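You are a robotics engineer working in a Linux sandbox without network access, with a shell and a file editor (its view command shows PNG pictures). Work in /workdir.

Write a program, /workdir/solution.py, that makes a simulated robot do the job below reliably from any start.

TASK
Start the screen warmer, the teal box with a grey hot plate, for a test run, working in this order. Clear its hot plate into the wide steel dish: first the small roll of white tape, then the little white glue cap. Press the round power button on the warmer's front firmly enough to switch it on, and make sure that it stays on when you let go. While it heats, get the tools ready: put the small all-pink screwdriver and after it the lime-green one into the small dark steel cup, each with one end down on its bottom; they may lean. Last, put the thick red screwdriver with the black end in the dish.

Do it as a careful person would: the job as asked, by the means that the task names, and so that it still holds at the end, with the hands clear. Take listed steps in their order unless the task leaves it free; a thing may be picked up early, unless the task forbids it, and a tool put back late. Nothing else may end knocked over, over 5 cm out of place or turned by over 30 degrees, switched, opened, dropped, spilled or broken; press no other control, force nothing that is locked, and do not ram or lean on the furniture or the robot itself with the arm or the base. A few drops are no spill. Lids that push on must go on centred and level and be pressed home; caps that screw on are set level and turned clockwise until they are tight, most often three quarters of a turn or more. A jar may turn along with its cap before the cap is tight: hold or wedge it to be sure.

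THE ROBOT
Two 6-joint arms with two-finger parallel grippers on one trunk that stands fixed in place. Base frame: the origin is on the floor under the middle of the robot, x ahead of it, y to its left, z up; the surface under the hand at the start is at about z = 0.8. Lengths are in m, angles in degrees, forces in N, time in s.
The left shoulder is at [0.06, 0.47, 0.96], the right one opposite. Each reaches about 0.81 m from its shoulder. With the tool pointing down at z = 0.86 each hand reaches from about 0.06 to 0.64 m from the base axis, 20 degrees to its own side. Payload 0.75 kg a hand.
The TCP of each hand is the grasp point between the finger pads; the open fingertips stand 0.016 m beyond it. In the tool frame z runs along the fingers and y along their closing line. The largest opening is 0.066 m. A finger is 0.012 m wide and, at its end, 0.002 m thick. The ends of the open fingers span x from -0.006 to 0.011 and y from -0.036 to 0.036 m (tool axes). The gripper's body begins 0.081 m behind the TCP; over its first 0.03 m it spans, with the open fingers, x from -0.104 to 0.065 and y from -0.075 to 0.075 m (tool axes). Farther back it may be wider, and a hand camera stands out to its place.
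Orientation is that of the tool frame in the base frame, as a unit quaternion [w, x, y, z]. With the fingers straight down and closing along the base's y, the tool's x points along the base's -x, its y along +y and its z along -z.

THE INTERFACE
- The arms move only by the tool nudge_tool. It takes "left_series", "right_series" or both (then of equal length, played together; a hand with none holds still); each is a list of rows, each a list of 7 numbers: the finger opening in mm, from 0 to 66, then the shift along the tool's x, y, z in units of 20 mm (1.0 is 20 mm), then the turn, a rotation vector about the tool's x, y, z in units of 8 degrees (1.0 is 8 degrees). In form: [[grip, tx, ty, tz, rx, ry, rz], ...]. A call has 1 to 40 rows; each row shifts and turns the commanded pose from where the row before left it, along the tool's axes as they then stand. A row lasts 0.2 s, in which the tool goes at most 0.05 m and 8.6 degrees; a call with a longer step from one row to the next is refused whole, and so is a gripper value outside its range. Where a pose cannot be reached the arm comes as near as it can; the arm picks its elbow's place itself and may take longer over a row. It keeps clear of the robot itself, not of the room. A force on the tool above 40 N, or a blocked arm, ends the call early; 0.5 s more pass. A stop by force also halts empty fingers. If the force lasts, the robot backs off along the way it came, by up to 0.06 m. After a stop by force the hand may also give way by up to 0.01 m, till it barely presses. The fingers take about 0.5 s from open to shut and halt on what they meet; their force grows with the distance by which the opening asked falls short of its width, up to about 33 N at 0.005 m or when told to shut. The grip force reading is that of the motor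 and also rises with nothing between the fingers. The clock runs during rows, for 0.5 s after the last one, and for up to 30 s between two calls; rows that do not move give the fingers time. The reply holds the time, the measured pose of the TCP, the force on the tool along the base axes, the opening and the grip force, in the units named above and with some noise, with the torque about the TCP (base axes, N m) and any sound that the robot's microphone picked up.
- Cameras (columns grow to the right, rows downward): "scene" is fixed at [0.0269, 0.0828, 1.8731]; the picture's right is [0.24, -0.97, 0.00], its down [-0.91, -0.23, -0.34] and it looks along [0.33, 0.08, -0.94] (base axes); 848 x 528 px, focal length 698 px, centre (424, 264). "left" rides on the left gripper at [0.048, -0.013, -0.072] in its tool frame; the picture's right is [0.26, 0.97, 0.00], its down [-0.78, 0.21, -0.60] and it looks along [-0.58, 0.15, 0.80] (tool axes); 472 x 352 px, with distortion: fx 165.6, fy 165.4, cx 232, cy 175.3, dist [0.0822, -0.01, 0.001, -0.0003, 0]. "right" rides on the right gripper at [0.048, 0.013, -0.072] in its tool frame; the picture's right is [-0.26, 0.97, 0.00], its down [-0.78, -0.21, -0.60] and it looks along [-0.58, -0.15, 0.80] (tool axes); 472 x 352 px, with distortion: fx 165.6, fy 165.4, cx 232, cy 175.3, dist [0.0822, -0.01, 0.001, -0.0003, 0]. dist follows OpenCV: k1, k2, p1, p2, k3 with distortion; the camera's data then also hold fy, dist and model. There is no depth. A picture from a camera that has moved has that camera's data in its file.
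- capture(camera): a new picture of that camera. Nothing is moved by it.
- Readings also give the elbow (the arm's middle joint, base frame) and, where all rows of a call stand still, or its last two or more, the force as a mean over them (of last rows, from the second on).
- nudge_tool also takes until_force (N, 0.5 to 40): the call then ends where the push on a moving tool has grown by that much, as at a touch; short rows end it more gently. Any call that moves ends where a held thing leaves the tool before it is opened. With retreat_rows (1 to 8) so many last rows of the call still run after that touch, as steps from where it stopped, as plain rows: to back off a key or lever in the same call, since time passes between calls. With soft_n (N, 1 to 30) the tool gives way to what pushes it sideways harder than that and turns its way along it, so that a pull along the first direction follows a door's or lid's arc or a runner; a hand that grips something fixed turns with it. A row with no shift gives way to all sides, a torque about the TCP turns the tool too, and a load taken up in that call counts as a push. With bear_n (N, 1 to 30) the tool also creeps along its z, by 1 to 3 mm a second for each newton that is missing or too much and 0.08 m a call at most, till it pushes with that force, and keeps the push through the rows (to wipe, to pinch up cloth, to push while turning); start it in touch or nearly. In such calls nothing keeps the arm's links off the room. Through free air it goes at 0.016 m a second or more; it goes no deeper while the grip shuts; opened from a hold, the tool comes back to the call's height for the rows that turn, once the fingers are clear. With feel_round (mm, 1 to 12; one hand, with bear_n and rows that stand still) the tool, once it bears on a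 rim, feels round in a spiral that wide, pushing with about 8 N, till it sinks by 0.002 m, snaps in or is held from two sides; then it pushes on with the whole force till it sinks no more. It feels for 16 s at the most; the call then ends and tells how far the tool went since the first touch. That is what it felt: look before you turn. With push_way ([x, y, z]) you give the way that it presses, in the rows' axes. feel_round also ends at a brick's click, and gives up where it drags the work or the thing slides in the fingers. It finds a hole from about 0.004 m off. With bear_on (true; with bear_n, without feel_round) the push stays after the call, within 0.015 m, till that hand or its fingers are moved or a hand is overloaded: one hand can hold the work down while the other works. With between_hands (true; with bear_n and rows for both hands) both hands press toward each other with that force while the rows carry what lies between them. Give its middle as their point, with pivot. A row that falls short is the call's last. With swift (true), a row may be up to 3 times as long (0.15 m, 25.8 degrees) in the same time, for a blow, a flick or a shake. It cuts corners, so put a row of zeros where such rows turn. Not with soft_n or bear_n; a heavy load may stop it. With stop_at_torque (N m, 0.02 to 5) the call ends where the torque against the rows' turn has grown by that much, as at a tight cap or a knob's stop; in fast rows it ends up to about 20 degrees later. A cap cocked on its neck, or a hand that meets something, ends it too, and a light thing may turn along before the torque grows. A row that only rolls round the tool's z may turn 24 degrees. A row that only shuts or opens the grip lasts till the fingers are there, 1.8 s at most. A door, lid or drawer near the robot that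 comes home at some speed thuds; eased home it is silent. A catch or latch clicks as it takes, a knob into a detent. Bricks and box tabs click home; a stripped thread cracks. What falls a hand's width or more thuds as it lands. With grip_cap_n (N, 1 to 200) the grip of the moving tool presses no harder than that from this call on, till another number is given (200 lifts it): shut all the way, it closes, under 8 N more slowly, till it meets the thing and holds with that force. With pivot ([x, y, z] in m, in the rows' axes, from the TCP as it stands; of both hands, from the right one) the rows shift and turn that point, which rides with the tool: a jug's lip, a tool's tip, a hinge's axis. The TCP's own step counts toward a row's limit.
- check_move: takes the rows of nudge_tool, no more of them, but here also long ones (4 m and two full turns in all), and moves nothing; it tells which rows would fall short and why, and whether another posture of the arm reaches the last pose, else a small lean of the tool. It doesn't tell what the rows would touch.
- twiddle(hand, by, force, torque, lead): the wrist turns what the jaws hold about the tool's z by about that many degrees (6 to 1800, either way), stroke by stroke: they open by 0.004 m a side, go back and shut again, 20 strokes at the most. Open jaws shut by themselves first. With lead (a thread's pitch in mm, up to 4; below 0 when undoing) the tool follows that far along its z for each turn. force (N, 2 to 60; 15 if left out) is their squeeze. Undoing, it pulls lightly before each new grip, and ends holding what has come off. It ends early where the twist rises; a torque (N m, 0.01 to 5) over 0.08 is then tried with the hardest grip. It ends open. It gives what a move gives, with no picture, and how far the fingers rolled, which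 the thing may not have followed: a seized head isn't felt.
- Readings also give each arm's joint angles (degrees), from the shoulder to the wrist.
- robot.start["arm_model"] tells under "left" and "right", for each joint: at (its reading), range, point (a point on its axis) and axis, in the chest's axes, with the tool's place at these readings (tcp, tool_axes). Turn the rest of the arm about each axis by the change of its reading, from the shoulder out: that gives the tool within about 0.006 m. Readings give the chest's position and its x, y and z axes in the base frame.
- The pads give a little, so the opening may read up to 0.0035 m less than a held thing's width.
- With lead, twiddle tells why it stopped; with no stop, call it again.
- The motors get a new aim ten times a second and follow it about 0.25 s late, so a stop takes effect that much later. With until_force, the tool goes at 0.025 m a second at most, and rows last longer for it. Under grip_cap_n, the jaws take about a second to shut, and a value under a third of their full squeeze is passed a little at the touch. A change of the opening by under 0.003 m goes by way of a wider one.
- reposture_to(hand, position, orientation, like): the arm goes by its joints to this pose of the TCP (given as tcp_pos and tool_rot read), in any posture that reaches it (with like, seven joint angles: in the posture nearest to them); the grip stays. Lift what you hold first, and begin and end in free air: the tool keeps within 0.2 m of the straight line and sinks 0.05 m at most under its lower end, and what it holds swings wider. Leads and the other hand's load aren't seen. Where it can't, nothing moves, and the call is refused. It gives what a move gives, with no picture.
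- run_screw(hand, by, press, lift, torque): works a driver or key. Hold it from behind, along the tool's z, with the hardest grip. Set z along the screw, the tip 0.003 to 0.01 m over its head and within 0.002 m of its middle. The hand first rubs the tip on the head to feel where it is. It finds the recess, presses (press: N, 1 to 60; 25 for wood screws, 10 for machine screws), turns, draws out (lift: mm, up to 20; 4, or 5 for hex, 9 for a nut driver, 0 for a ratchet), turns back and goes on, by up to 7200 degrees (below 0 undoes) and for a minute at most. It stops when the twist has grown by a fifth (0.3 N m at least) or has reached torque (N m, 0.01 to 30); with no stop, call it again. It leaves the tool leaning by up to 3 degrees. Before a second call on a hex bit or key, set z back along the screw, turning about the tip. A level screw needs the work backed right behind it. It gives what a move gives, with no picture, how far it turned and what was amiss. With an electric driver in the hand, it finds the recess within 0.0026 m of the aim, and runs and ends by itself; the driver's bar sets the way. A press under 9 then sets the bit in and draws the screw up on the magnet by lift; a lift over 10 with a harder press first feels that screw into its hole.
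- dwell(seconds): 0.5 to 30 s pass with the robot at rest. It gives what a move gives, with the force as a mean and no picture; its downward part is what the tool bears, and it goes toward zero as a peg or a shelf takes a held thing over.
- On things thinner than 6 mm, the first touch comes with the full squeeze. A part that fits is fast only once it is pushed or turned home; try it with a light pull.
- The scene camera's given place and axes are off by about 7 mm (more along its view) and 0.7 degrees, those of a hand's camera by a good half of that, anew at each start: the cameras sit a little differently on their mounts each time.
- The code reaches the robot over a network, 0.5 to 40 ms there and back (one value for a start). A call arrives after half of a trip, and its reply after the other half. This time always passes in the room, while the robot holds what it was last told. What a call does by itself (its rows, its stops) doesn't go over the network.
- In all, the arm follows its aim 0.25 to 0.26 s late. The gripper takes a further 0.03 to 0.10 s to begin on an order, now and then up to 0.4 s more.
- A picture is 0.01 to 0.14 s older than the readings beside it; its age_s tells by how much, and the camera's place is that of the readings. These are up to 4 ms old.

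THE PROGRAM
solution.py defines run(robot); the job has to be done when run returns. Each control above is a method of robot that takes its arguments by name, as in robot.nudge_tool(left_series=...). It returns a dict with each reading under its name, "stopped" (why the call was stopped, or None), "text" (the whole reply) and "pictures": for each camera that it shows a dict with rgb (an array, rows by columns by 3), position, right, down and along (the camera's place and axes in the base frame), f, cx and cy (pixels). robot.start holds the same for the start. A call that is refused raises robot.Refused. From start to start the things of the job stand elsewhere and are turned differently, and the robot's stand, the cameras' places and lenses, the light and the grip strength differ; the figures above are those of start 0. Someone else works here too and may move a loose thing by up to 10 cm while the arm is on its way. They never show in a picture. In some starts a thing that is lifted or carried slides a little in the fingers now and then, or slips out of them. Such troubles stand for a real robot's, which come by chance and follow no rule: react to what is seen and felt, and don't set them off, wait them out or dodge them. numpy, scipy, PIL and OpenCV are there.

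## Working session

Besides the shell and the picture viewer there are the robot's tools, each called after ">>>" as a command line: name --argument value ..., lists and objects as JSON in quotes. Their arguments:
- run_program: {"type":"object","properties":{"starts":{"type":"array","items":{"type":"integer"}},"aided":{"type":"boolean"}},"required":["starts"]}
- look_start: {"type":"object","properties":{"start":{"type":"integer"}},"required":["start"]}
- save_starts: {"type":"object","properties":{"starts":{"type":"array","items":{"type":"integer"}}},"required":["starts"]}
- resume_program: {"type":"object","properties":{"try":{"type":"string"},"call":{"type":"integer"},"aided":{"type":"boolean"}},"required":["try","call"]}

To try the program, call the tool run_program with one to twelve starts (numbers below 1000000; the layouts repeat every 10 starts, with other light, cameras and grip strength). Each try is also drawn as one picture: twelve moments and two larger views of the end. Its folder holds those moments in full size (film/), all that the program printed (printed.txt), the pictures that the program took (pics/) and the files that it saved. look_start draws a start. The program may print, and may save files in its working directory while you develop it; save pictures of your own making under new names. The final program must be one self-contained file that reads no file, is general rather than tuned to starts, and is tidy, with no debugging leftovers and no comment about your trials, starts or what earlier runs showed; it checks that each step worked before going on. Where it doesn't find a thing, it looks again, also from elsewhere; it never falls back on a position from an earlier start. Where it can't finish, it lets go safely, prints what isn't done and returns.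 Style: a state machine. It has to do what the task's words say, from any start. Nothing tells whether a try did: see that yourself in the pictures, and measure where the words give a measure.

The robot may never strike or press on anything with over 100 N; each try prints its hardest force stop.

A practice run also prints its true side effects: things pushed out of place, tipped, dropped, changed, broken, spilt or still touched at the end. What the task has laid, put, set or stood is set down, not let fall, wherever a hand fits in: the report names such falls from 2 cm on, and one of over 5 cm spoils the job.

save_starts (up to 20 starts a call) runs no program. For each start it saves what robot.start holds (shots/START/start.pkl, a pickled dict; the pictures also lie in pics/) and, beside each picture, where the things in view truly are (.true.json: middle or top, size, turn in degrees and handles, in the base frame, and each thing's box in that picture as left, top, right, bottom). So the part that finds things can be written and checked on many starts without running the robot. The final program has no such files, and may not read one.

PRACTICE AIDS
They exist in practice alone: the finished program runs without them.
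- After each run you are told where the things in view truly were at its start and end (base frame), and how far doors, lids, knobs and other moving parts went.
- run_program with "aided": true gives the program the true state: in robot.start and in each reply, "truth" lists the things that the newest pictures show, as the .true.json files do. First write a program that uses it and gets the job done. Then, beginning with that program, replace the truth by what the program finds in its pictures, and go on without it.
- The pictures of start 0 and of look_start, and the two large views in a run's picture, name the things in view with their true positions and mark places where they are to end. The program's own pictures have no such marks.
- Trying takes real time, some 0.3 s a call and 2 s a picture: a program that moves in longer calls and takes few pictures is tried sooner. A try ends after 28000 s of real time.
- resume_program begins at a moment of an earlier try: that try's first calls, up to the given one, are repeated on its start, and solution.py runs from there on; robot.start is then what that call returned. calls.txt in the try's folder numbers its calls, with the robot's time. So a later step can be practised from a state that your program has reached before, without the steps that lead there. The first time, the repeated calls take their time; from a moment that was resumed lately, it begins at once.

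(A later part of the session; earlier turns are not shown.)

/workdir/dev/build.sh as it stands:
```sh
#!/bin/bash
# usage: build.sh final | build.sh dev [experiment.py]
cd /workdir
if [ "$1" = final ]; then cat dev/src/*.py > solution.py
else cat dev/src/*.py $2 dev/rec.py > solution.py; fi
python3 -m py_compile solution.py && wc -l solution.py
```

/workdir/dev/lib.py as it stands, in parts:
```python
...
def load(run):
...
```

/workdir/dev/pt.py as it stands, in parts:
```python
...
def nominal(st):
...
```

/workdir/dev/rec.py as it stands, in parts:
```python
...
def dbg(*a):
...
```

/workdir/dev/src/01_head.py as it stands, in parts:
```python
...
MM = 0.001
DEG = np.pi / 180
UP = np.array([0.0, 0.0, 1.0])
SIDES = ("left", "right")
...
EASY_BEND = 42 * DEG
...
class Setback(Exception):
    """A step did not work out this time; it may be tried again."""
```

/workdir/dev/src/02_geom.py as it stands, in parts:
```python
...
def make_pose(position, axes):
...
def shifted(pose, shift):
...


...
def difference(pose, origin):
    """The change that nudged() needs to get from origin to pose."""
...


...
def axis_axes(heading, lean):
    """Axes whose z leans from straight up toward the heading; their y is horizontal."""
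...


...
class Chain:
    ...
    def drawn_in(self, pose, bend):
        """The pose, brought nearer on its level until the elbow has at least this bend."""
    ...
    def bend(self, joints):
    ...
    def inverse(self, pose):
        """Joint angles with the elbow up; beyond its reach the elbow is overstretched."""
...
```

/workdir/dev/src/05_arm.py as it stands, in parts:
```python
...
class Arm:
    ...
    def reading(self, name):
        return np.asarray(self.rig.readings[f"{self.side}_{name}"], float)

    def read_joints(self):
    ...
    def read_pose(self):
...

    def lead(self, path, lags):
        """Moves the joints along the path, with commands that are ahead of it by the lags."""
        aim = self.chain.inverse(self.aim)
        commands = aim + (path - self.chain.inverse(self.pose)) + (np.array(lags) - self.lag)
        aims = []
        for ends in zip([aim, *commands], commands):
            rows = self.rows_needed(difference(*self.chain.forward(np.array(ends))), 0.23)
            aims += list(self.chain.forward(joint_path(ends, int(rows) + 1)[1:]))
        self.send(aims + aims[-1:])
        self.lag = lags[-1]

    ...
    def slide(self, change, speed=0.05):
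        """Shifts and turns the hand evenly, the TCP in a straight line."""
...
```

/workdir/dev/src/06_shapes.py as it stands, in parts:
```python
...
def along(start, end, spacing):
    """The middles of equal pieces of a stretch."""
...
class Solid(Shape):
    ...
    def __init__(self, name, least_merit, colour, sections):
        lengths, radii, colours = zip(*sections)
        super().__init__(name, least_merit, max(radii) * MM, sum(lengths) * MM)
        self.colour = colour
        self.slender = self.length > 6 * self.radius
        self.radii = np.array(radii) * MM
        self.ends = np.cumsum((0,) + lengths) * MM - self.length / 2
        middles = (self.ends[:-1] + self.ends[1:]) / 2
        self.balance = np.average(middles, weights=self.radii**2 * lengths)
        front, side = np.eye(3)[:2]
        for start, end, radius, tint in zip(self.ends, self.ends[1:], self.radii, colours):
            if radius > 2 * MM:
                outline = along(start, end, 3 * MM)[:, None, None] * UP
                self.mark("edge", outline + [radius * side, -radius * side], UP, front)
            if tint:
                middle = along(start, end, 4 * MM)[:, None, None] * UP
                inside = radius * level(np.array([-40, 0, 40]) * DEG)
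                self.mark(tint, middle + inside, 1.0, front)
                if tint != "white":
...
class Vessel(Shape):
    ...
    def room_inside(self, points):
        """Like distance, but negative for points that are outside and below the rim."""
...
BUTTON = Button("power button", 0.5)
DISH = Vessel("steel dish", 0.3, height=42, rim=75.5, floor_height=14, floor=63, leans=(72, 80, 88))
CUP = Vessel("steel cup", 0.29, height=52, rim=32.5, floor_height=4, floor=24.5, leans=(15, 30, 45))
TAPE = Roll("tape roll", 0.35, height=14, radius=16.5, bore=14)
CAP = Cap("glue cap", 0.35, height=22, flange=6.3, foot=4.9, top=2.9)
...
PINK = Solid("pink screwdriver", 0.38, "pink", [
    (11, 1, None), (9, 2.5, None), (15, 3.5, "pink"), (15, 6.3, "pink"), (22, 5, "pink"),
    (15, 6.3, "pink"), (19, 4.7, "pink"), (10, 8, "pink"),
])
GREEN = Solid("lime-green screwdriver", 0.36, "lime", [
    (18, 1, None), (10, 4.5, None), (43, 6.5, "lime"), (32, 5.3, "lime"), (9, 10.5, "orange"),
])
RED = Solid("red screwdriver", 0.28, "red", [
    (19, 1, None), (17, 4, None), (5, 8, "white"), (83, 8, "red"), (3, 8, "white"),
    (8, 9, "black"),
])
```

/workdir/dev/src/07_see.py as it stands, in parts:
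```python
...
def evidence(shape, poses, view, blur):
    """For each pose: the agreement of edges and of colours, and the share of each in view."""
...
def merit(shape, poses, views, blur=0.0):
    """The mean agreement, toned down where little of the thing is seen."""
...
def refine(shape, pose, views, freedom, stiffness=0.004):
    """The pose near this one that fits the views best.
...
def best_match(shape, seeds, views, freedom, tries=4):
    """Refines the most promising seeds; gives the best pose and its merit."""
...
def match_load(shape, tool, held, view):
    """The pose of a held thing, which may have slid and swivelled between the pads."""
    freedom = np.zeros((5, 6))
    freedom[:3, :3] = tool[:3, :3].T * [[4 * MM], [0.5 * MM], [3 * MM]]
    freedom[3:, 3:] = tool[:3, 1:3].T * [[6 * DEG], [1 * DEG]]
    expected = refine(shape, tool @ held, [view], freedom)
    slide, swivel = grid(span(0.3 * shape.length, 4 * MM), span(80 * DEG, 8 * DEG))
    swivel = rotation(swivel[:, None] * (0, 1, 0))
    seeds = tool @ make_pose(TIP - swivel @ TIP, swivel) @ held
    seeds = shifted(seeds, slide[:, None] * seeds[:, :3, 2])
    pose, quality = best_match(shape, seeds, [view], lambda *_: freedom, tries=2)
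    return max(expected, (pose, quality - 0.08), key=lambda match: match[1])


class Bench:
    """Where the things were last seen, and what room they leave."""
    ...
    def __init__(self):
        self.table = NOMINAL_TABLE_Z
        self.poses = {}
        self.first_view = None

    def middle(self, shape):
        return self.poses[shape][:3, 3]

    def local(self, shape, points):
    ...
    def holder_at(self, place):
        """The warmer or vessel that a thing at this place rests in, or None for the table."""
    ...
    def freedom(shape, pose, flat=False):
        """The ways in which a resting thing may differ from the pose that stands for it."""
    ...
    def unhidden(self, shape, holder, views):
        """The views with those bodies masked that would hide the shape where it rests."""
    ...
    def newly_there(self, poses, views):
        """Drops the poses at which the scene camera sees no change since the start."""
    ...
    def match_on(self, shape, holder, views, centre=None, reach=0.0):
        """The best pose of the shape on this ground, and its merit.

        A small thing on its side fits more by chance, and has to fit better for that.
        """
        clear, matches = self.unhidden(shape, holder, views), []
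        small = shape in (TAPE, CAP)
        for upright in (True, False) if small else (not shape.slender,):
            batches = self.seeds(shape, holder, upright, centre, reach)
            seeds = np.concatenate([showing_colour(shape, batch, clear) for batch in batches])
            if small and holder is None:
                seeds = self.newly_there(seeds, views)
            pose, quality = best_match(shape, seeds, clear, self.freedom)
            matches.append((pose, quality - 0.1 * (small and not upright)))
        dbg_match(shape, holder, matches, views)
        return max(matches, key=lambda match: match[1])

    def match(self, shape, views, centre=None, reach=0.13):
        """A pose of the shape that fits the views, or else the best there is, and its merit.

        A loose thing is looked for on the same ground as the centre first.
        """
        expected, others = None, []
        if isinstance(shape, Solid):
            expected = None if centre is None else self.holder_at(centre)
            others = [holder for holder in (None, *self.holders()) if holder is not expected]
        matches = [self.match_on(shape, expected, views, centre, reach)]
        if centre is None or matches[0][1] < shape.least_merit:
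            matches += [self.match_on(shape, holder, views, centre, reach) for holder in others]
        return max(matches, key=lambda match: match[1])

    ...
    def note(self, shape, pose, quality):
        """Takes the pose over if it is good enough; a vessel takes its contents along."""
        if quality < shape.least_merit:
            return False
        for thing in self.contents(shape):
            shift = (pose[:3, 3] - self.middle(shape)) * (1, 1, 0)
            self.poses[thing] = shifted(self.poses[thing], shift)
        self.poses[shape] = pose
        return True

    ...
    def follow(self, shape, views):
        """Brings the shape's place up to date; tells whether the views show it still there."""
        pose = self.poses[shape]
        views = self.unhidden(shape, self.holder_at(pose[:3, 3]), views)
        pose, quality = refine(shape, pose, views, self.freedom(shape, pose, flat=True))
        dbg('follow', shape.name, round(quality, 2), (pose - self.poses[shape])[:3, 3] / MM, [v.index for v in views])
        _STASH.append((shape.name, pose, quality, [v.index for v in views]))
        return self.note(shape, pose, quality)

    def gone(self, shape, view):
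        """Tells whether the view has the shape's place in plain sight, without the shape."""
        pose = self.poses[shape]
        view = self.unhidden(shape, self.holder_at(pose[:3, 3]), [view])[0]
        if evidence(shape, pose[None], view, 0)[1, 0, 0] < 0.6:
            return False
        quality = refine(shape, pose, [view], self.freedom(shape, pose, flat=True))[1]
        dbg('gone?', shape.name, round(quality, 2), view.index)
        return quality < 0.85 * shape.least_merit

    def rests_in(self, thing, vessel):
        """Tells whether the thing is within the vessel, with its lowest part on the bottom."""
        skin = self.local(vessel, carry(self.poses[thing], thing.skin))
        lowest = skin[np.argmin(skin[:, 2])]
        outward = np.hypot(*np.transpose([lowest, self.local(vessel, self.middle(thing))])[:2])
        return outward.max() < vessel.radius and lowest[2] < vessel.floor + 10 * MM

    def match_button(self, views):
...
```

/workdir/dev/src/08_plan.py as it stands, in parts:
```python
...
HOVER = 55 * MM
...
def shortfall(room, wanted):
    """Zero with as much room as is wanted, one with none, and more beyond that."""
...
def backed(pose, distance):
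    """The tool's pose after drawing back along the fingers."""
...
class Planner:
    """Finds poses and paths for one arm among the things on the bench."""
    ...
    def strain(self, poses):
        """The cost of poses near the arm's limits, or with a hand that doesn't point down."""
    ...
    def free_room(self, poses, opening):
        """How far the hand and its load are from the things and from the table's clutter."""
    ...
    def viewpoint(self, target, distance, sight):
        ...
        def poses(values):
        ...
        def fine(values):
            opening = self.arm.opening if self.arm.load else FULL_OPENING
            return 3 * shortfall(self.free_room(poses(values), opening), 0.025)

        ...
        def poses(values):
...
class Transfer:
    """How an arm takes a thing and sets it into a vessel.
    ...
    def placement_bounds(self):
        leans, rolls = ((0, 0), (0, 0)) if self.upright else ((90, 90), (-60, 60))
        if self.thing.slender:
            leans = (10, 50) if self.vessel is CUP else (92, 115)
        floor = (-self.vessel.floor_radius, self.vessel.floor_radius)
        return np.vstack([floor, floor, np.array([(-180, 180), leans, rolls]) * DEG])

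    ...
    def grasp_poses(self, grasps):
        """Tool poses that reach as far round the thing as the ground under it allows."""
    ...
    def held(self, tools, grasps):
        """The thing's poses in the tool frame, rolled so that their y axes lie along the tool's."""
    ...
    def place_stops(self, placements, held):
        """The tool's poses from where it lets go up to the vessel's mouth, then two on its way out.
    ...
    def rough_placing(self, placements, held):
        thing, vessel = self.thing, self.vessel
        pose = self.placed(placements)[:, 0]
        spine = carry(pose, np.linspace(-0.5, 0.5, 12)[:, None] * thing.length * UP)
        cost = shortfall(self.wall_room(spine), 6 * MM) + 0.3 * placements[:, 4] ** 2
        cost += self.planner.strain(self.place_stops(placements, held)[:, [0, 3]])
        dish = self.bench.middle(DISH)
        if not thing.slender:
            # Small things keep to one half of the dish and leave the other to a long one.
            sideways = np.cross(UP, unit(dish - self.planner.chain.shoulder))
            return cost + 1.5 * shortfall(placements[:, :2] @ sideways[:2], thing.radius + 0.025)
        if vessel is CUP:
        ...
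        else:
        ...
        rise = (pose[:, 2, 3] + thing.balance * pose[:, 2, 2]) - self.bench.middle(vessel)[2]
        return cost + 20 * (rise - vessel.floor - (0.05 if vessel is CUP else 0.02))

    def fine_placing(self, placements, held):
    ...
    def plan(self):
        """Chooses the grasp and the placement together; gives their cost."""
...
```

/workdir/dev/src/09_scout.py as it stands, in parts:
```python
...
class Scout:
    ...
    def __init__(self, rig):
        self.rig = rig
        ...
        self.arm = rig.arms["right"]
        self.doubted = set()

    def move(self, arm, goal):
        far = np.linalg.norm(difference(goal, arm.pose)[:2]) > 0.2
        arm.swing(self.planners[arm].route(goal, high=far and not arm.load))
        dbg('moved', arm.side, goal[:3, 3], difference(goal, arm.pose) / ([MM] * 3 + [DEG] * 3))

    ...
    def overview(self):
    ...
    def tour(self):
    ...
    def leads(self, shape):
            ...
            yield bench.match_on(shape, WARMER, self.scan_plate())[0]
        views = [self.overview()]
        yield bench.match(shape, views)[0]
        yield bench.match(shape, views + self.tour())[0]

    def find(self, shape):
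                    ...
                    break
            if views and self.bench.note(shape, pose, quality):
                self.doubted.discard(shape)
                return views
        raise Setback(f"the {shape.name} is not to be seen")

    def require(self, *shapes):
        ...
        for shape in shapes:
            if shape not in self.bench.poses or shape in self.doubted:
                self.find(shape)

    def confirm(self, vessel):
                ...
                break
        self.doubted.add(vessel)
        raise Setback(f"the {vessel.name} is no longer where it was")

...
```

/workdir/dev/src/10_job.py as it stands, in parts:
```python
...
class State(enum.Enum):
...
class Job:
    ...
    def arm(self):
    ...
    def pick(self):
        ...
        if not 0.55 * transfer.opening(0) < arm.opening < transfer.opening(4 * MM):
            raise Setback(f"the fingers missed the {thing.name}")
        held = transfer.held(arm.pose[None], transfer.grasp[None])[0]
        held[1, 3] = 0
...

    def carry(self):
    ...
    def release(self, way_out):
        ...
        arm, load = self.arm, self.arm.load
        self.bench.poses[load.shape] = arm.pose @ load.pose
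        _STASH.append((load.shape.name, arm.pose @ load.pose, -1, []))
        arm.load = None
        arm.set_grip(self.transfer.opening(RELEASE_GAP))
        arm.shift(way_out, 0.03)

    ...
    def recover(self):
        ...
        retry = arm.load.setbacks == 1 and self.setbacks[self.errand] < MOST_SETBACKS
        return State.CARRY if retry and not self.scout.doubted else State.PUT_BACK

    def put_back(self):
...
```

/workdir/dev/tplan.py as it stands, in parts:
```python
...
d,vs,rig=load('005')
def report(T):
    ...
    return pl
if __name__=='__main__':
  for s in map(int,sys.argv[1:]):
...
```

```bash
cd /workdir && cat > dev/sub.py <<'E'
def sub(f,a,b,n=1):
    import glob
    p=glob.glob('/workdir/dev/src/'+f+'*')[0]; s=open(p).read(); assert s.count(a)==n,(f,a,s.count(a)); open(p,'w').write(s.replace(a,b))
E
python3 - <<'E'
exec(open('/workdir/dev/sub.py').read())
# in-hand
sub('07','''    seeds = shifted(seeds, slide[:, None] * seeds[:, :3, 2])
    pose, quality = best_match(shape, seeds, [view], lambda *_: freedom, tries=2)
    return max(expected, (pose, quality - 0.08), key=lambda match: match[1])
''','''    seeds = shifted(seeds, slide[:, None] * seeds[:, :3, 2])
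    other = best_match(shape, seeds, [view], lambda *_: freedom, tries=2)
    # A pose that hides behind the fingers fits easily; the other has to explain more as well.
    shown = evidence(shape, np.array([expected[0], other[0]]), view, 0)[0].sum(axis=0)
    return other if other[1] > expected[1] + 0.08 and shown[1] > 1.3 * shown[0] else expected
''')
sub('07','''        self.poses = {}
        self.first_view = None
''','''        self.poses = {}
        self.doubted = set()
        self.first_view = None
''')
sub('07','''                seeds = self.newly_there(seeds, views)
''','''                seeds = self.newly_there(seeds, views)
            if isinstance(holder, Vessel):
                room = holder.room_inside(self.local(holder, carry(seeds, shape.spine)))
                seeds = seeds[room.min(axis=1) > 0]
''')
sub('07','''    def match(self, shape, views, centre=None, reach=0.13):
        """A pose of the shape that fits the views, or else the best there is, and its merit.

        A loose thing is looked for on the same ground as the centre first.
        """
''','''    def match_in_place(self, shape, views, flat):
        """The best pose of the shape close to where it was last seen, and its merit."""
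        pose = self.poses[shape]
        views = self.unhidden(shape, self.holder_at(pose[:3, 3]), views)
        return refine(shape, pose, views, self.freedom(shape, pose, flat))

    def match(self, shape, views, centre=None, reach=0.13):
        """A pose of the shape that fits the views, or else the best there is, and its merit.

        A loose thing is looked for on the same ground as the centre first. The place where
        it was last seen is favoured, unless that is in doubt.
        """
''')
sub('07','''        if centre is None or matches[0][1] < shape.least_merit:
''','''        if self.knows(shape):
            pose, quality = self.match_in_place(shape, views, flat=False)
            dbg('in place', shape.name, round(quality, 2), (pose - self.poses[shape])[:3, 3] / MM)
            matches.append((pose, quality + 0.05))
        if centre is None or max(match[1] for match in matches) < shape.least_merit:
''')
sub('07','''    def middle(self, shape):
''','''    def knows(self, shape):
        return shape in self.poses and shape not in self.doubted

    def middle(self, shape):
''')
sub('07','''        if quality < shape.least_merit:
            return False
        for thing''','''        if quality < shape.least_merit:
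            self.doubted.add(shape)
            return False
        self.doubted.discard(shape)
        for thing''')
sub('07','''        """Takes the pose over if it is good enough; a vessel takes its contents along."""
''','''        """Takes the pose over if it is good enough, and else doubts the old one.

        A vessel takes its contents along.
        """
''')
sub('07','''        pose = self.poses[shape]
        views = self.unhidden(shape, self.holder_at(pose[:3, 3]), views)
        pose, quality = refine(shape, pose, views, self.freedom(shape, pose, flat=True))
        dbg('follow\'''','''        pose, quality = self.match_in_place(shape, views, flat=True)
        dbg('follow\'''')
sub('07','''        view = self.unhidden(shape, self.holder_at(pose[:3, 3]), [view])[0]
        if evidence(shape, pose[None], view, 0)[1, 0, 0] < 0.6:
            return False
        quality = refine(shape, pose, [view], self.freedom(shape, pose, flat=True))[1]
''','''        clear = self.unhidden(shape, self.holder_at(pose[:3, 3]), [view])[0]
        if evidence(shape, pose[None], clear, 0)[1, 0, 0] < 0.6:
            return False
        quality = self.match_in_place(shape, [view], flat=True)[1]
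''')
sub('07','''        outward = np.hypot(*np.transpose([lowest, self.local(vessel, self.middle(thing))])[:2])
        return outward.max() < vessel.radius and lowest[2] < vessel.floor + 10 * MM
''','''        return np.hypot(*lowest[:2]) < vessel.radius and lowest[2] < vessel.floor + 10 * MM
''')
sub('06','''        self.balance = np.average(middles, weights=self.radii**2 * lengths)
''','''        self.balance = np.average(middles, weights=self.radii**2 * lengths)
        self.spine = np.linspace(-0.5, 0.5, 12)[:, None] * self.length * UP
''')
sub('08','''carry(pose, np.linspace(-0.5, 0.5, 12)[:, None] * thing.length * UP)''','carry(pose, thing.spine)')
sub('08','''3 * shortfall(self.free_room(poses(values), opening), 0.025)''','''3 * shortfall(self.free_room(poses(values), opening), 0.035)''')
sub('09','''        self.doubted = set()
''','')
sub('09','''            if shape not in self.bench.poses or shape in self.doubted:
''','''            if not self.bench.knows(shape):
''')
sub('09','''        self.doubted.add(vessel)
        raise''','''        bench.doubted.add(vessel)
        raise''')
sub('09','''            if views and self.bench.note(shape, pose, quality):
                self.doubted.discard(shape)
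''','''            if views and self.bench.note(shape, pose, quality):
''')
sub('09','''        views = [self.overview()]
        yield bench.match(shape, views)[0]
        yield bench.match(shape, views + self.tour())[0]
''','''        centre = bench.middle(shape) if shape in bench.poses else None
        views = [self.overview()]
        for wider in (False, True):
            views += self.tour() if wider else []
            pose, quality = bench.match(shape, views, None if wider else centre, reach=0.3)
            if quality > 0.7 * shape.least_merit:
                yield pose
''')
sub('10','''        return State.CARRY if retry and not self.scout.doubted else State.PUT_BACK
''','''        return State.CARRY if retry and self.bench.knows(self.errand.vessel) else State.PUT_BACK
''')
sub('10','''            arm.load = None
        if not arm.load:
''','''            self.bench.doubted.add(arm.load.shape)
            arm.load = None
        if not arm.load:
''')
sub('10','''        self.bench.poses[load.shape] = arm.pose @ load.pose
''','''        self.bench.poses[load.shape] = arm.pose @ load.pose
        self.bench.doubted.add(load.shape)
''')
sub('10','''            raise Setback(f"the fingers missed the {thing.name}")
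''','''            self.bench.doubted.add(thing)
            raise Setback(f"the fingers missed the {thing.name}")
''')
# elbow
sub('05','''    def lead(self, path, lags):
''','''    def unbend(self):
        """Brings an elbow that is about straight, or beyond, to the side that is planned for."""
        if self.chain.bend(self.read_joints()) < 8 * DEG:
            pose = self.chain.drawn_in(self.read_pose(), EASY_BEND)
            like = self.reading("joint angles")
            like[self.chain.used] = self.chain.inverse(pose) / DEG
            self.rig.readings = self.rig.robot.reposture_to(
                hand=self.side, position=pose[:3, 3].tolist(),
                orientation=self.reading("tool_rot").tolist(), like=like.tolist(),
            )
            self.aim, self.lag = pose, np.zeros(6)
            dbg('unbent', self.reading('joint angles'), like, difference(pose, self.read_pose()))

    def lead(self, path, lags):
''')
sub('05','def unbend(self)','def fold(self)')
sub('05','''        return np.asarray(self.rig.readings[f"{self.side}_{name}"], float)''','''        return np.array(self.rig.readings[f"{self.side}_{name}"], float)''')
sub('09','''        far = np.linalg.norm(difference(goal, arm.pose)[:2]) > 0.2
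''','''        arm.fold()
        far = np.linalg.norm(difference(goal, arm.pose)[:2]) > 0.2
''')
E
python3 dev/tplan.py 1 2 0 | cut -c1-260
sed -i 's/return cost + 20 \* (rise - vessel.floor - (0.05 if vessel is CUP else 0.02))/return cost + (20 if vessel is CUP else 70) * (rise - vessel.floor - 2 * thing.radius) - 0.6/' dev/src/08_plan.py;  python3 dev/tplan.py 1 2 0 | grep red | cut -c1-260
```

```text
start 1 [0.426 0.064 0.826]
tape roll [1.88 2.44] 5.3s   grasp s 10 ang 44 depth [5.6] tilt 44 zhead 133 xhead 133 yslope 0 m 26 room [10.]   place [  4.  12. -40.   0.   0.] tilt 44 zhead -40 xhead -40 yslope 0 m 10 room [ 4. 16. 31. 47. 21. 36.] m 10   wall 31 others 100
glue cap [1.1  1.93] 5.9s   grasp s 15 ang 40 depth [6.3] tilt 40 zhead -94 xhead -94 yslope 0 m 29 room [15.]   place [-16.  32. -57.   0.   0.] tilt 40 zhead -57 xhead -57 yslope -0 m 12 room [ 5. 12. 27. 47. 19. 32.] m 12   wall 19 others 6
pink screwdriver [0.51 0.51] 6.0s   grasp s 77 ang 89 depth [5.5] tilt 0 zhead -110 xhead -97 yslope -0 m 21 room [11.]   place [ -5. -16.  77.  36.   2.] tilt 53 zhead 80 xhead -103 yslope -1 m 9 room [10. 29. 55. 95. 30. 47.] m 9   wall 6 others 91
lime-green screwdriver [0.79 0.82] 7.8s   grasp s 77 ang 51 depth [6.7] tilt 36 zhead 36 xhead -144 yslope 0 m 18 room [9.]   place [  7. -15.  51.  15. -11.] tilt 36 zhead 37 xhead 43 yslope -3 m 14 room [12. 17. 25. 43. 28. 49.] m 12   wall 6 others 6
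red screwdriver [1.42 1.53] 9.9s   grasp s 69 ang 88 depth [6.3] tilt 1 zhead 40 xhead 166 yslope -1 m 17 room [8.]   place [ -41.  -37. -159.  113.   49.] tilt 54 zhead -48 xhead -157 yslope 44 m 7 room [ 7. 18. 20. 26.  8. 10.] m 7   wall 6 others 13
start 2 [0.414 0.087 0.826]
pink screwdriver [0.48 0.49] 7.1s   grasp s 79 ang 89 depth [5.5] tilt 0 zhead -82 xhead 83 yslope -0 m 20 room [11.]   place [ -4. -16.  70.  36.   8.] tilt 54 zhead 80 xhead 71 yslope 5 m 9 room [ 9. 28. 54. 96. 27. 44.] m 9   wall 6 others 76
lime-green screwdriver [0.66 0.75] 8.8s   grasp s 83 ang 60 depth [7.] tilt 27 zhead 36 xhead -144 yslope -0 m 17 room [12.]   place [-14.   9. -96.  20.  -8.] tilt 40 zhead -107 xhead -101 yslope -3 m 19 room [15. 28. 52. 83. 25. 33.] m 19   wall 5 others 7
red screwdriver [1.48 1.16] 9.2s   grasp s 72 ang 82 depth [5.8] tilt 7 zhead -20 xhead -14 yslope -1 m 19 room [8.]   place [ -51.  -23. -175.  115.   45.] tilt 55 zhead -54 xhead 12 yslope -40 m 7 room [ 8. 21. 36. 54. 27. 46.] m 7   wall 6 others 14
start 0 [0.31  0.096 0.826]
pink screwdriver [0.38 0.38] 5.5s   grasp s 76 ang 89 depth [5.5] tilt 0 zhead -71 xhead -97 yslope 0 m 21 room [11.]   place [-17.  -3.  11.  36.  -0.] tilt 53 zhead 11 xhead -169 yslope 0 m 16 room [ 9. 28. 54. 95. 29. 46.] m 14   wall 6 others 100
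lime-green screwdriver [0.53 0.63] 8.2s   grasp s 79 ang 71 depth [6.8] tilt 15 zhead 36 xhead -144 yslope 0 m 15 room [12.]   place [-12. -12. -18.  20.   0.] tilt 51 zhead -18 xhead -18 yslope 0 m 13 room [10. 16. 22. 42. 27. 50.] m 13   wall 5 others 5
red screwdriver [0.66 0.67] 8.9s   grasp s 76 ang 65 depth [6.] tilt 24 zhead -14 xhead 166 yslope 0 m 10 room [13.]   place [-46.  31. 125. 112.  -9.] tilt 48 zhead -44 xhead 119 yslope -9 m 7 room [ 9. 21. 39. 59. 28. 48.] m 7   wall 6 others 9
red screwdriver [1.53 1.49] 10.2s   grasp s 83 ang 45 depth [4.2] tilt 44 zhead -13 xhead -15 yslope 1 m 7 room [8.]   place [-44.  29. 116. 104.   3.] tilt 60 zhead -66 xhead -61 yslope -2 m 9 room [ 5. 14. 22. 29. 20. 11.] m 9   wall 6 others 11
red screwdriver [1.7  1.29] 9.9s   grasp s 72 ang 82 depth [5.7] tilt 7 zhead -24 xhead -14 yslope -1 m 19 room [9.]   place [ -50.  -24. -174.  115.   45.] tilt 55 zhead -53 xhead 13 yslope -40 m 7 room [ 8. 21. 36. 55. 27. 46.] m 7   wall 5 others 14
red screwdriver [0.62 0.63] 9.8s   grasp s 80 ang 64 depth [6.] tilt 25 zhead -14 xhead 166 yslope 0 m 10 room [13.]   place [-49.  26. 133. 112.   2.] tilt 48 zhead -50 xhead 134 yslope 2 m 8 room [ 8. 21. 39. 62. 28. 48.] m 7   wall 6 others 10
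```

```bash
cd /workdir && cat > /tmp/t.py <<'E'
exec(open('/workdir/dev/tplan.py').read().split("if __name__")[0])
B=Bench(); B.poses=nominal(0); del B.poses[BUTTON]
I=np.eye(3); D=B.middle(DISH)
B.poses[TAPE]=make_pose(D+(0.004,0.012,0),I); B.poses[CAP]=make_pose(D+(-0.016,0.032,0.004),I)
B.poses[PINK]=make_pose((0.32,0.096,0.842),axis_axes(0.1,.7)); B.poses[GREEN]=make_pose((0.32,0.09,0.845),axis_axes(-0.5,.7))
pb=Transfer.placement_bounds
for side in SIDES:
 for lean in (98,103,108):
  def f(self):
    b=pb(self); b[3]=lean*DEG; return b
  Transfer.placement_bounds=f
  P=Planner(rig.arms[side],B)
  Ts=[Transfer(P,RED,DISH,f) for f in (0,1)]; c=[T.plan() for T in Ts]; T=Ts[np.argmin(c)]; print(side,lean,np.round(c,2),end=''); report(T)
  tools,depth=T.grasp_poses(T.grasp[None]); held=T.held(tools,T.grasp[None]); st=T.place_stops(T.placement[None],held)
  print('     strain pick',P.strain(np.stack([tools, backed(tools, HOVER)], axis=1)),'place',P.strain(st[:,[0,3]]),'bend',P.chain.bend(P.chain.inverse(st[0,[0,3]]))/DEG,'rough',T.rough_placing(T.placement[None],held),'fine',T.fine_placing(T.placement[None],held))
E
python3 /tmp/t.py | cut -c1-280
```

```text
left 98 [3.26 2.83]   grasp s 61 ang 48 depth [3.7] tilt 41 zhead -13 xhead -15 yslope 1 m 7 room [13.]   place [-49.  36. 127.  98.  -7.] tilt 51 zhead -47 xhead -60 yslope 7 m 8 room [ 7. 16. 30. 49. 25. 46.] m 7   wall 1 others 6
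     strain pick [0.2645] place [0.2721] bend [36.5457 34.328 ] rough [0.3037] fine [1.7344]
left 103 [0.59 0.64]   grasp s 74 ang 55 depth [5.1] tilt 34 zhead -10 xhead 164 yslope -3 m 8 room [13.]   place [-48.  28. 130. 103.  -2.] tilt 48 zhead -48 xhead 128 yslope -2 m 8 room [ 7. 19. 36. 56. 26. 46.] m 8   wall 6 others 8
     strain pick [0.0595] place [0.2021] bend [37.9403 35.4625] rough [0.2479] fine [0.1096]
left 108 [0.51 0.49]   grasp s 108 ang 67 depth [5.8] tilt 22 zhead -14 xhead -14 yslope 0 m 11 room [13.]   place [-54.  14. 147. 108.   9.] tilt 42 zhead -45 xhead -28 yslope -8 m 10 room [ 8. 14. 26. 44. 19. 36.] m 10   wall 6 others 10
     strain pick [0.0053] place [0.0322] bend [42.978  40.1093] rough [0.2967] fine [0.0324]
right 98 [31.12 31.9 ]   grasp s 87 ang 71 depth [-6.4] tilt 43 zhead 49 xhead 154 yslope -40 m -8 room [6.]   place [ -57.  -20. -176.   98.  -18.] tilt 32 zhead 36 xhead 178 yslope -17 m 14 room [ 8. 19. 36. 54. 26. 44.] m 13   wall 1 others 5
     strain pick [20.446] place [0.0588] bend [42.6686 38.3318] rough [0.1686] fine [1.4888]
right 103 [29.13 30.46]   grasp s 108 ang 81 depth [-5.1] tilt 40 zhead 63 xhead 160 yslope -40 m -7 room [2.]   place [-51.  -3. 165. 103. -20.] tilt 30 zhead 29 xhead 162 yslope -20 m 13 room [ 5. 16. 32. 50. 22. 40.] m 12   wall 7 others 7
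     strain pick [19.8226] place [0.1823] bend [40.0645 35.3021] rough [0.2713] fine [0.4903]
right 108 [28.99 30.7 ]   grasp s 108 ang 81 depth [-5.2] tilt 41 zhead 63 xhead 160 yslope -40 m -7 room [2.]   place [-45. -17. 180. 108. -14.] tilt 30 zhead 29 xhead 178 yslope -14 m 14 room [ 7. 19. 35. 53. 25. 43.] m 13   wall 12 others 10
     strain pick [19.5893] place [0.0776] bend [42.2614 37.7065] rough [0.4922] fine [0.0841]
```

```bash
cd /workdir && python3 - <<'E'
exec(open('/workdir/dev/sub.py').read())
sub('08','(92, 115)','(92, 108)')
sub('08','''        return cost + (20 if vessel is CUP else 70) * (rise - vessel.floor - 2 * thing.radius) - 0.6''','''        return cost + 30 * (rise - vessel.floor - (0.05 if vessel is CUP else 0.02))''')
E
(python3 dev/tplan.py 1 2 3 4 5 > /tmp/o0 & python3 dev/tplan.py 6 7 8 9 > /tmp/o1; wait); cat /tmp/o0 /tmp/o1 | grep -E "start|red" | sed -e 's/  */ /g' | cut -c1-250
```

```text
start 1 [0.426 0.064 0.826]
red screwdriver [1.88 1.11] 11.1s grasp s 97 ang 57 depth [5.2] tilt 32 zhead -14 xhead -14 yslope 0 m 7 room [8.] place [-55. 2. 150. 104. 8.] tilt 48 zhead -38 xhead -24 yslope -7 m 8 room [ 7. 12. 28. 20. 18. 7.] m 8 wall 6 others 14
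start 2 [0.414 0.087 0.826]
red screwdriver [2.15 0.86] 11.7s grasp s 105 ang 60 depth [5.] tilt 29 zhead -12 xhead -15 yslope 1 m 8 room [10.] place [-56. 7. 155. 103. 7.] tilt 44 zhead -33 xhead -20 yslope -6 m 10 room [ 7. 13. 26. 24. 21. 7.] m 10 wall 5 others 7
start 3 [0.374 0.125 0.826]
red screwdriver [1.85 1.62] 10.9s grasp s 60 ang 96 depth [4.8] tilt 8 zhead -159 xhead -14 yslope -5 m 15 room [13.] place [ 53. 7. 30. 103. -55.] tilt 54 zhead -62 xhead -145 yslope 53 m 9 room [ 7. 16. 26. 42. 23. 41.] m 9 wall 6 others 5
start 4 [0.439 0.067 0.826]
red screwdriver [1.96 1.17] 11.0s grasp s 98 ang 56 depth [5.1] tilt 33 zhead -13 xhead -14 yslope 0 m 7 room [10.] place [-55. -3. 158. 105. 5.] tilt 50 zhead -28 xhead -17 yslope -5 m 10 room [ 7. 13. 24. 28. 14. 10.] m 10 wall 6 others 13
start 5 [0.336 0.101 0.826]
red screwdriver [1.68 0.98] 9.7s grasp s 80 ang 64 depth [4.8] tilt 25 zhead -16 xhead -14 yslope -1 m 10 room [8.] place [-40. 38. 112. 107. -17.] tilt 46 zhead -46 xhead -78 yslope 16 m 9 room [ 8. 21. 37. 55. 26. 43.] m 9 wall 6 others 6
start 6 [0.336 0.089 0.826]
red screwdriver [1.05 0.85] 10.3s grasp s 78 ang 62 depth [5.] tilt 27 zhead -14 xhead -14 yslope -0 m 9 room [9.] place [-41. 37. 116. 107. -16.] tilt 48 zhead -44 xhead -75 yslope 16 m 8 room [ 8. 21. 38. 56. 27. 44.] m 8 wall 6 others 6
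start 7 [0.439 0.065 0.826]
red screwdriver [1.92 1.27] 11.9s grasp s 96 ang 52 depth [4.5] tilt 37 zhead -12 xhead -15 yslope 2 m 7 room [13.] place [-55. -1. 157. 103. 4.] tilt 51 zhead -27 xhead -20 yslope -4 m 9 room [ 7. 11. 22. 26. 12. 8.] m 9 wall 6 others 13
start 8 [0.383 0.126 0.826]
red screwdriver [1.85 1.67] 10.8s grasp s 65 ang 97 depth [4.5] tilt 10 zhead -160 xhead -15 yslope -6 m 15 room [9.] place [ 51. 5. 30. 104. -56.] tilt 55 zhead -61 xhead -144 yslope 54 m 8 room [ 7. 16. 25. 41. 23. 41.] m 8 wall 6 others 5
start 9 [0.354 0.124 0.826]
red screwdriver [1.76 1.36] 10.3s grasp s 83 ang 65 depth [3.3] tilt 25 zhead -27 xhead -11 yslope -6 m 9 room [7.] place [-42. 36. 118. 108. -17.] tilt 47 zhead -40 xhead -72 yslope 16 m 8 room [ 9. 21. 38. 56. 26. 43.] m 8 wall 6 others 7
```

```bash
cd /workdir && dev/build.sh dev
```

```text
2243 solution.py
```

>>> run_program --starts '[2,3,4,5]' --aided true

```text
start 2: the program ran to its end; ended at 745 s after 319 calls; force stops 0; side effects: none; picture: runs/010_start2/film.png
truly, at the start (base frame, m): tape roll middle [0.425, 0.58, 0.891], turned -90.0 degrees; steel parts dish middle [0.595, -0.019, 0.821], turned -90.0 degrees; glue cap middle [0.355, 0.58, 0.895], turned -90.0 degrees; screen warmer key middle [0.313, 0.57, 0.837], slid to -0.0 (shut 0.0, open 0.002); pink screwdriver middle [0.498, -0.232, 0.806], turned 83.0 degrees; steel rinse cup middle [0.414, 0.087, 0.826], turned -110.0 degrees; green screwdriver middle [0.383, 0.239, 0.807], turned -144.0 degrees; red screwdriver middle [0.499, 0.164, 0.808], turned -104.0 degrees; screen film middle [0.344, -0.078, 0.811], turned -172.0 degrees; opened phone middle [0.344, -0.075, 0.807], turned 8.0 degrees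; green swivel cap middle [0.335, 0.204, 0.81], turned to 0.0 degrees (shut 0.0, open 360.0); speaker mesh middle [0.323, -0.188, 0.803], turned -142.0 degrees; silicone repair mat middle [0.378, -0.163, 0.802], turned -90.0 degrees; phone back cover middle [0.48, -0.077, 0.808], turned 94.0 degrees; red swivel cap middle [0.43, 0.18, 0.809], turned to -0.0 degrees (shut 0.0, open 360.0); sim card middle [0.471, -0.163, 0.803], turned -101.0 degrees
truly, at the end (base frame, m): tape roll middle [0.597, -0.005, 0.821], turned -53.0 degrees; steel parts dish middle [0.595, -0.019, 0.821], turned -90.0 degrees; glue cap middle [0.567, 0.015, 0.825], turned 18.0 degrees; screen warmer key middle [0.313, 0.57, 0.837], slid to -0.0 (shut 0.0, open 0.002); pink screwdriver middle [0.427, 0.09, 0.843], turned 36.0 degrees; steel rinse cup middle [0.414, 0.087, 0.826], turned -109.0 degrees; green screwdriver middle [0.415, 0.101, 0.845], turned 40.0 degrees; red screwdriver middle [0.578, -0.055, 0.84], turned -129.0 degrees; screen warmer middle [0.39, 0.65, 0.842], turned -90.0 degrees; main board middle [0.35, -0.83, 0.801], turned -78.0 degrees; screen warmer cord middle [0.366, 0.913, 0.81]; red lead middle [0.476, -0.598, 0.805]; pliers middle [0.35, -0.958, 0.808], turned -10.0 degrees
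truly, parts that move: screen warmer key slides from 0 (shut) to 2 (open) mm: -0 at the start, -0 to 1.5 on the way, -0 at the end; green swivel cap turns from 0 (shut) to 360 (open) degrees: 0 at the start, -0.9 to 0 on the way, -0.9 at the end; red swivel cap turns from 0 (shut) to 360 (open) degrees: -0 at the start, -1.8 to -0 on the way, -1.8 at the end; gold swivel cap turns from 0 (shut) to 360 (open) degrees: 0.1 at the start, 0.1 to 0.1 on the way, 0.1 at the end; broad tweezer leg turns from 0 (shut) to 4 (open) degrees: -0 at the start, -0 to -0 on the way, -0 at the end; fine tweezer leg turns from 0 (shut) to 6 (open) degrees: -0 at the start, -0 to -0 on the way, -0 at the end; pink swivel cap turns from 0 (shut) to 360 (open) degrees: -0 at the start, -2 to -0 on the way, -1.2 at the end; battery starter key slides from 0 (shut) to 2 (open) mm: -0 at the start, -0 to -0 on the way, -0 at the end
Setback while trying to put the tape roll in the dish: the right arm stopped in row 34 (right hand): the arm was blocked; the commanded pose is now the measured one
Setback while trying to put the glue cap in the dish: the glue cap is no longer where it was
The job is done.

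start 3: the program ran to its end; ended at 716 s after 324 calls; force stops 3, the hardest at 40 N; side effects: none; picture: runs/010_start3/film.png
truly, at the start (base frame, m): tape roll middle [0.425, 0.58, 0.891], turned -90.0 degrees; steel parts dish middle [0.595, -0.019, 0.821], turned -90.0 degrees; glue cap middle [0.355, 0.58, 0.895], turned -90.0 degrees; screen warmer key middle [0.313, 0.57, 0.837], slid to -0.0 (shut 0.0, open 0.002); pink screwdriver middle [0.498, -0.232, 0.806], turned 83.0 degrees; steel rinse cup middle [0.374, 0.125, 0.826], turned 124.0 degrees; green screwdriver middle [0.383, 0.239, 0.807], turned -144.0 degrees; red screwdriver middle [0.499, 0.164, 0.808], turned -104.0 degrees; bottle cap middle [0.36, -0.494, 0.98], turned -152.0 degrees; alcohol bottle middle [0.36, -0.494, 0.893], turned -152.0 degrees; microfibre cloth middle [0.438, -0.424, 0.805], its own corners [[0.376, -0.418, 0.803], [0.391, -0.463, 0.804], [0.496, -0.44, 0.806], [0.473, -0.374, 0.803]], 44% lying open; black wrapper middle [0.437, -0.499, 0.8], its own corners [[0.399, -0.48, 0.8], [0.409, -0.534, 0.8], [0.476, -0.518, 0.8], [0.465, -0.465, 0.801]], 100% lying open; camera module middle [0.475, -0.449, 0.806], turned -115.0 degrees; broad tweezer leg middle [0.362, -0.365, 0.81], turned to -0.0 degrees (shut 0.0, open 4.0); old battery middle [0.49, -0.432, 0.802], turned -124.0 degrees; broad tweezers middle [0.36, -0.367, 0.806], turned -125.0 degrees
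truly, at the end (base frame, m): tape roll middle [0.59, 0.003, 0.821], turned 146.0 degrees; steel parts dish middle [0.595, -0.019, 0.821], turned -90.0 degrees; glue cap middle [0.625, 0.0, 0.825], turned 163.0 degrees; screen warmer key middle [0.314, 0.57, 0.837], slid to -0.0 (shut 0.0, open 0.002); pink screwdriver middle [0.385, 0.123, 0.842], turned 63.0 degrees; steel rinse cup middle [0.374, 0.125, 0.826], turned 124.0 degrees; green screwdriver middle [0.379, 0.14, 0.846], turned 63.0 degrees; red screwdriver middle [0.587, -0.047, 0.835], turned 127.0 degrees; alcohol bottle middle [0.36, -0.494, 0.893], turned -152.0 degrees; screen warmer middle [0.39, 0.65, 0.842], turned -90.0 degrees; main board middle [0.35, -0.83, 0.801], turned -78.0 degrees; screen warmer cord middle [0.366, 0.913, 0.81]; red lead middle [0.476, -0.598, 0.805]; pliers middle [0.35, -0.958, 0.808], turned -10.0 degrees; black wrapper middle [0.437, -0.499, 0.8], its own corners [[0.399, -0.48, 0.8], [0.409, -0.534, 0.8], [0.476, -0.518, 0.8], [0.465, -0.465, 0.801]], 100% lying open
truly, parts that move: screen warmer key slides from 0 (shut) to 2 (open) mm: -0 at the start, -0 to 1.5 on the way, -0 at the end; broad tweezer leg turns from 0 (shut) to 4 (open) degrees: -0 at the start, -0 to -0 on the way, -0 at the end; gold swivel cap turns from 0 (shut) to 360 (open) degrees: 0.1 at the start, 0.1 to 0.1 on the way, 0.1 at the end; green swivel cap turns from 0 (shut) to 360 (open) degrees: 0 at the start, 0 to 2.8 on the way, 2.8 at the end; red swivel cap turns from 0 (shut) to 360 (open) degrees: -0 at the start, -0.4 to 3.8 on the way, 3.7 at the end; fine tweezer leg turns from 0 (shut) to 6 (open) degrees: -0 at the start, -0 to -0 on the way, -0 at the end; pink swivel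 cap turns from 0 (shut) to 360 (open) degrees: -0 at the start, -0 to 2.4 on the way, 2.4 at the end; battery starter key slides from 0 (shut) to 2 (open) mm: -0 at the start, -0 to -0 on the way, -0 at the end
Setback while trying to put the glue cap in the dish: the left arm stopped in row 4 (left hand): the force on the tool passed its limit at 40 N (the readings are from after the stop); the commanded pose is now the measured one
Setback while trying to put the glue cap in the dish: the left arm stopped in row 3 (left hand): the force on the tool passed its limit at 40 N (the readings are from after the stop); the commanded pose is now the measured one
Setback while trying to put the glue cap in the dish: the left arm stopped in row 2 (left hand): the force on the tool passed its limit at 40 N (the readings are from after the stop); the commanded pose is now the measured one
The job is done.

start 4: the program ran to its end; ended at 709 s after 314 calls; force stops 0; side effects: none; picture: runs/010_start4/film.png
truly, at the start (base frame, m): tape roll middle [0.425, 0.58, 0.891], turned -90.0 degrees; steel parts dish middle [0.595, -0.019, 0.821], turned -90.0 degrees; glue cap middle [0.355, 0.58, 0.895], turned -90.0 degrees; screen warmer key middle [0.313, 0.57, 0.837], slid to -0.0 (shut 0.0, open 0.002); pink screwdriver middle [0.498, -0.232, 0.806], turned 83.0 degrees; steel rinse cup middle [0.439, 0.067, 0.826], turned 26.0 degrees; green screwdriver middle [0.383, 0.239, 0.807], turned -144.0 degrees; red screwdriver middle [0.499, 0.163, 0.808], turned -104.0 degrees; screen film middle [0.344, -0.078, 0.811], turned -172.0 degrees; opened phone middle [0.344, -0.075, 0.807], turned 8.0 degrees; gold screwdriver middle [0.431, 0.33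, 0.806], turned 11.0 degrees; green swivel cap middle [0.336, 0.204, 0.81], turned to 0.0 degrees (shut 0.0, open 360.0); speaker mesh middle [0.323, -0.188, 0.803], turned -142.0 degrees; silicone repair mat middle [0.378, -0.163, 0.802], turned -90.0 degrees; phone back cover middle [0.48, -0.077, 0.808], turned 94.0 degrees; red swivel cap middle [0.43, 0.18, 0.809], turned to -0.0 degrees (shut 0.0, open 360.0)
truly, at the end (base frame, m): tape roll middle [0.597, -0.006, 0.821], turned -34.0 degrees; steel parts dish middle [0.595, -0.019, 0.821], turned -90.0 degrees; glue cap middle [0.577, 0.011, 0.825], turned 52.0 degrees; screen warmer key middle [0.313, 0.57, 0.837], slid to -0.0 (shut 0.0, open 0.002); pink screwdriver middle [0.447, 0.086, 0.843], turned 137.0 degrees; steel rinse cup middle [0.439, 0.074, 0.826], turned 25.0 degrees; green screwdriver middle [0.428, 0.065, 0.845], turned -85.0 degrees; red screwdriver middle [0.605, -0.042, 0.835], turned -118.0 degrees; screen warmer middle [0.39, 0.65, 0.842], turned -90.0 degrees; main board middle [0.35, -0.83, 0.801], turned -78.0 degrees; screen warmer cord middle [0.366, 0.912, 0.81]; red lead middle [0.476, -0.598, 0.805]; pliers middle [0.349, -0.958, 0.808], turned -10.0 degrees
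truly, parts that move: screen warmer key slides from 0 (shut) to 2 (open) mm: -0 at the start, -0 to 1.5 on the way, -0 at the end; green swivel cap turns from 0 (shut) to 360 (open) degrees: 0 at the start, 0 to 2.7 on the way, 2.4 at the end; red swivel cap turns from 0 (shut) to 360 (open) degrees: -0 at the start, -2.3 to -0 on the way, -2 at the end; gold swivel cap turns from 0 (shut) to 360 (open) degrees: 0.1 at the start, 0.1 to 0.1 on the way, 0.1 at the end; broad tweezer leg turns from 0 (shut) to 4 (open) degrees: -0 at the start, -0 to -0 on the way, -0 at the end; fine tweezer leg turns from 0 (shut) to 6 (open) degrees: -0 at the start, -0 to -0 on the way, -0 at the end; pink swivel cap turns from 0 (shut) to 360 (open) degrees: -0 at the start, -0 to 0.3 on the way, 0.3 at the end; battery starter key slides from 0 (shut) to 2 (open) mm: -0 at the start, -0 to -0 on the way, -0 at the end
Setback while trying to switch the warmer on: the warmer did not stay on
The job is done.

start 5: the program ran to its end; ended at 667 s after 289 calls; force stops 0; side effects: none; picture: runs/010_start5/film.png
truly, at the start (base frame, m): tape roll middle [0.425, 0.58, 0.891], turned -90.0 degrees; steel parts dish middle [0.595, -0.019, 0.821], turned -90.0 degrees; glue cap middle [0.355, 0.58, 0.895], turned -90.0 degrees; screen warmer key middle [0.313, 0.57, 0.837], slid to -0.0 (shut 0.0, open 0.002); pink screwdriver middle [0.498, -0.232, 0.806], turned 83.0 degrees; steel rinse cup middle [0.336, 0.101, 0.826], turned -19.0 degrees; green screwdriver middle [0.383, 0.239, 0.807], turned -144.0 degrees; red screwdriver middle [0.499, 0.164, 0.808], turned -104.0 degrees; bottle cap middle [0.36, -0.494, 0.98], turned -152.0 degrees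; alcohol bottle middle [0.36, -0.494, 0.893], turned -152.0 degrees; microfibre cloth middle [0.438, -0.424, 0.805], its own corners [[0.376, -0.418, 0.803], [0.391, -0.463, 0.804], [0.496, -0.44, 0.806], [0.473, -0.374, 0.803]], 44% lying open; black wrapper middle [0.437, -0.499, 0.8], its own corners [[0.399, -0.48, 0.8], [0.409, -0.534, 0.8], [0.476, -0.518, 0.8], [0.465, -0.465, 0.801]], 100% lying open; camera module middle [0.475, -0.449, 0.806], turned -115.0 degrees; broad tweezer leg middle [0.362, -0.365, 0.81], turned to -0.0 degrees (shut 0.0, open 4.0); old battery middle [0.49, -0.432, 0.802], turned -124.0 degrees; broad tweezers middle [0.36, -0.367, 0.806], turned -125.0 degrees
truly, at the end (base frame, m): tape roll middle [0.6, -0.007, 0.821], turned -52.0 degrees; steel parts dish middle [0.595, -0.019, 0.821], turned -90.0 degrees; glue cap middle [0.58, 0.015, 0.825], turned 102.0 degrees; screen warmer key middle [0.313, 0.57, 0.837], slid to -0.0 (shut 0.0, open 0.002); pink screwdriver middle [0.349, 0.107, 0.843], turned -2.0 degrees; steel rinse cup middle [0.335, 0.101, 0.826], turned -19.0 degrees; green screwdriver middle [0.345, 0.092, 0.845], turned -68.0 degrees; red screwdriver middle [0.588, -0.044, 0.835], turned -138.0 degrees; bottle cap middle [0.36, -0.494, 0.98], turned -152.0 degrees; alcohol bottle middle [0.36, -0.494, 0.893], turned -152.0 degrees; screen warmer middle [0.39, 0.65, 0.842], turned -90.0 degrees; main board middle [0.35, -0.83, 0.801], turned -78.0 degrees; screen warmer cord middle [0.366, 0.913, 0.81]; red lead middle [0.476, -0.598, 0.805]; pliers middle [0.35, -0.958, 0.808], turned -10.0 degrees; black wrapper middle [0.437, -0.499, 0.8], its own corners [[0.399, -0.48, 0.8], [0.409, -0.534, 0.8], [0.476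, -0.518, 0.8], [0.465, -0.465, 0.801]], 100% lying open
truly, parts that move: screen warmer key slides from 0 (shut) to 2 (open) mm: -0 at the start, -0 to 1.5 on the way, -0 at the end; broad tweezer leg turns from 0 (shut) to 4 (open) degrees: -0 at the start, -0 to -0 on the way, -0 at the end; green swivel cap turns from 0 (shut) to 360 (open) degrees: 0 at the start, 0 to 0.3 on the way, 0.1 at the end; red swivel cap turns from 0 (shut) to 360 (open) degrees: -0 at the start, -5.5 to -0 on the way, -5 at the end; gold swivel cap turns from 0 (shut) to 360 (open) degrees: 0.1 at the start, 0.1 to 0.1 on the way, 0.1 at the end; fine tweezer leg turns from 0 (shut) to 6 (open) degrees: -0 at the start, -0 to -0 on the way, -0 at the end; pink swivel cap turns from 0 (shut) to 360 (open) degrees: -0 at the start, -0 to 0.6 on the way, 0.5 at the end; battery starter key slides from 0 (shut) to 2 (open) mm: -0 at the start, -0 to -0 on the way, -0 at the end
The job is done.
```

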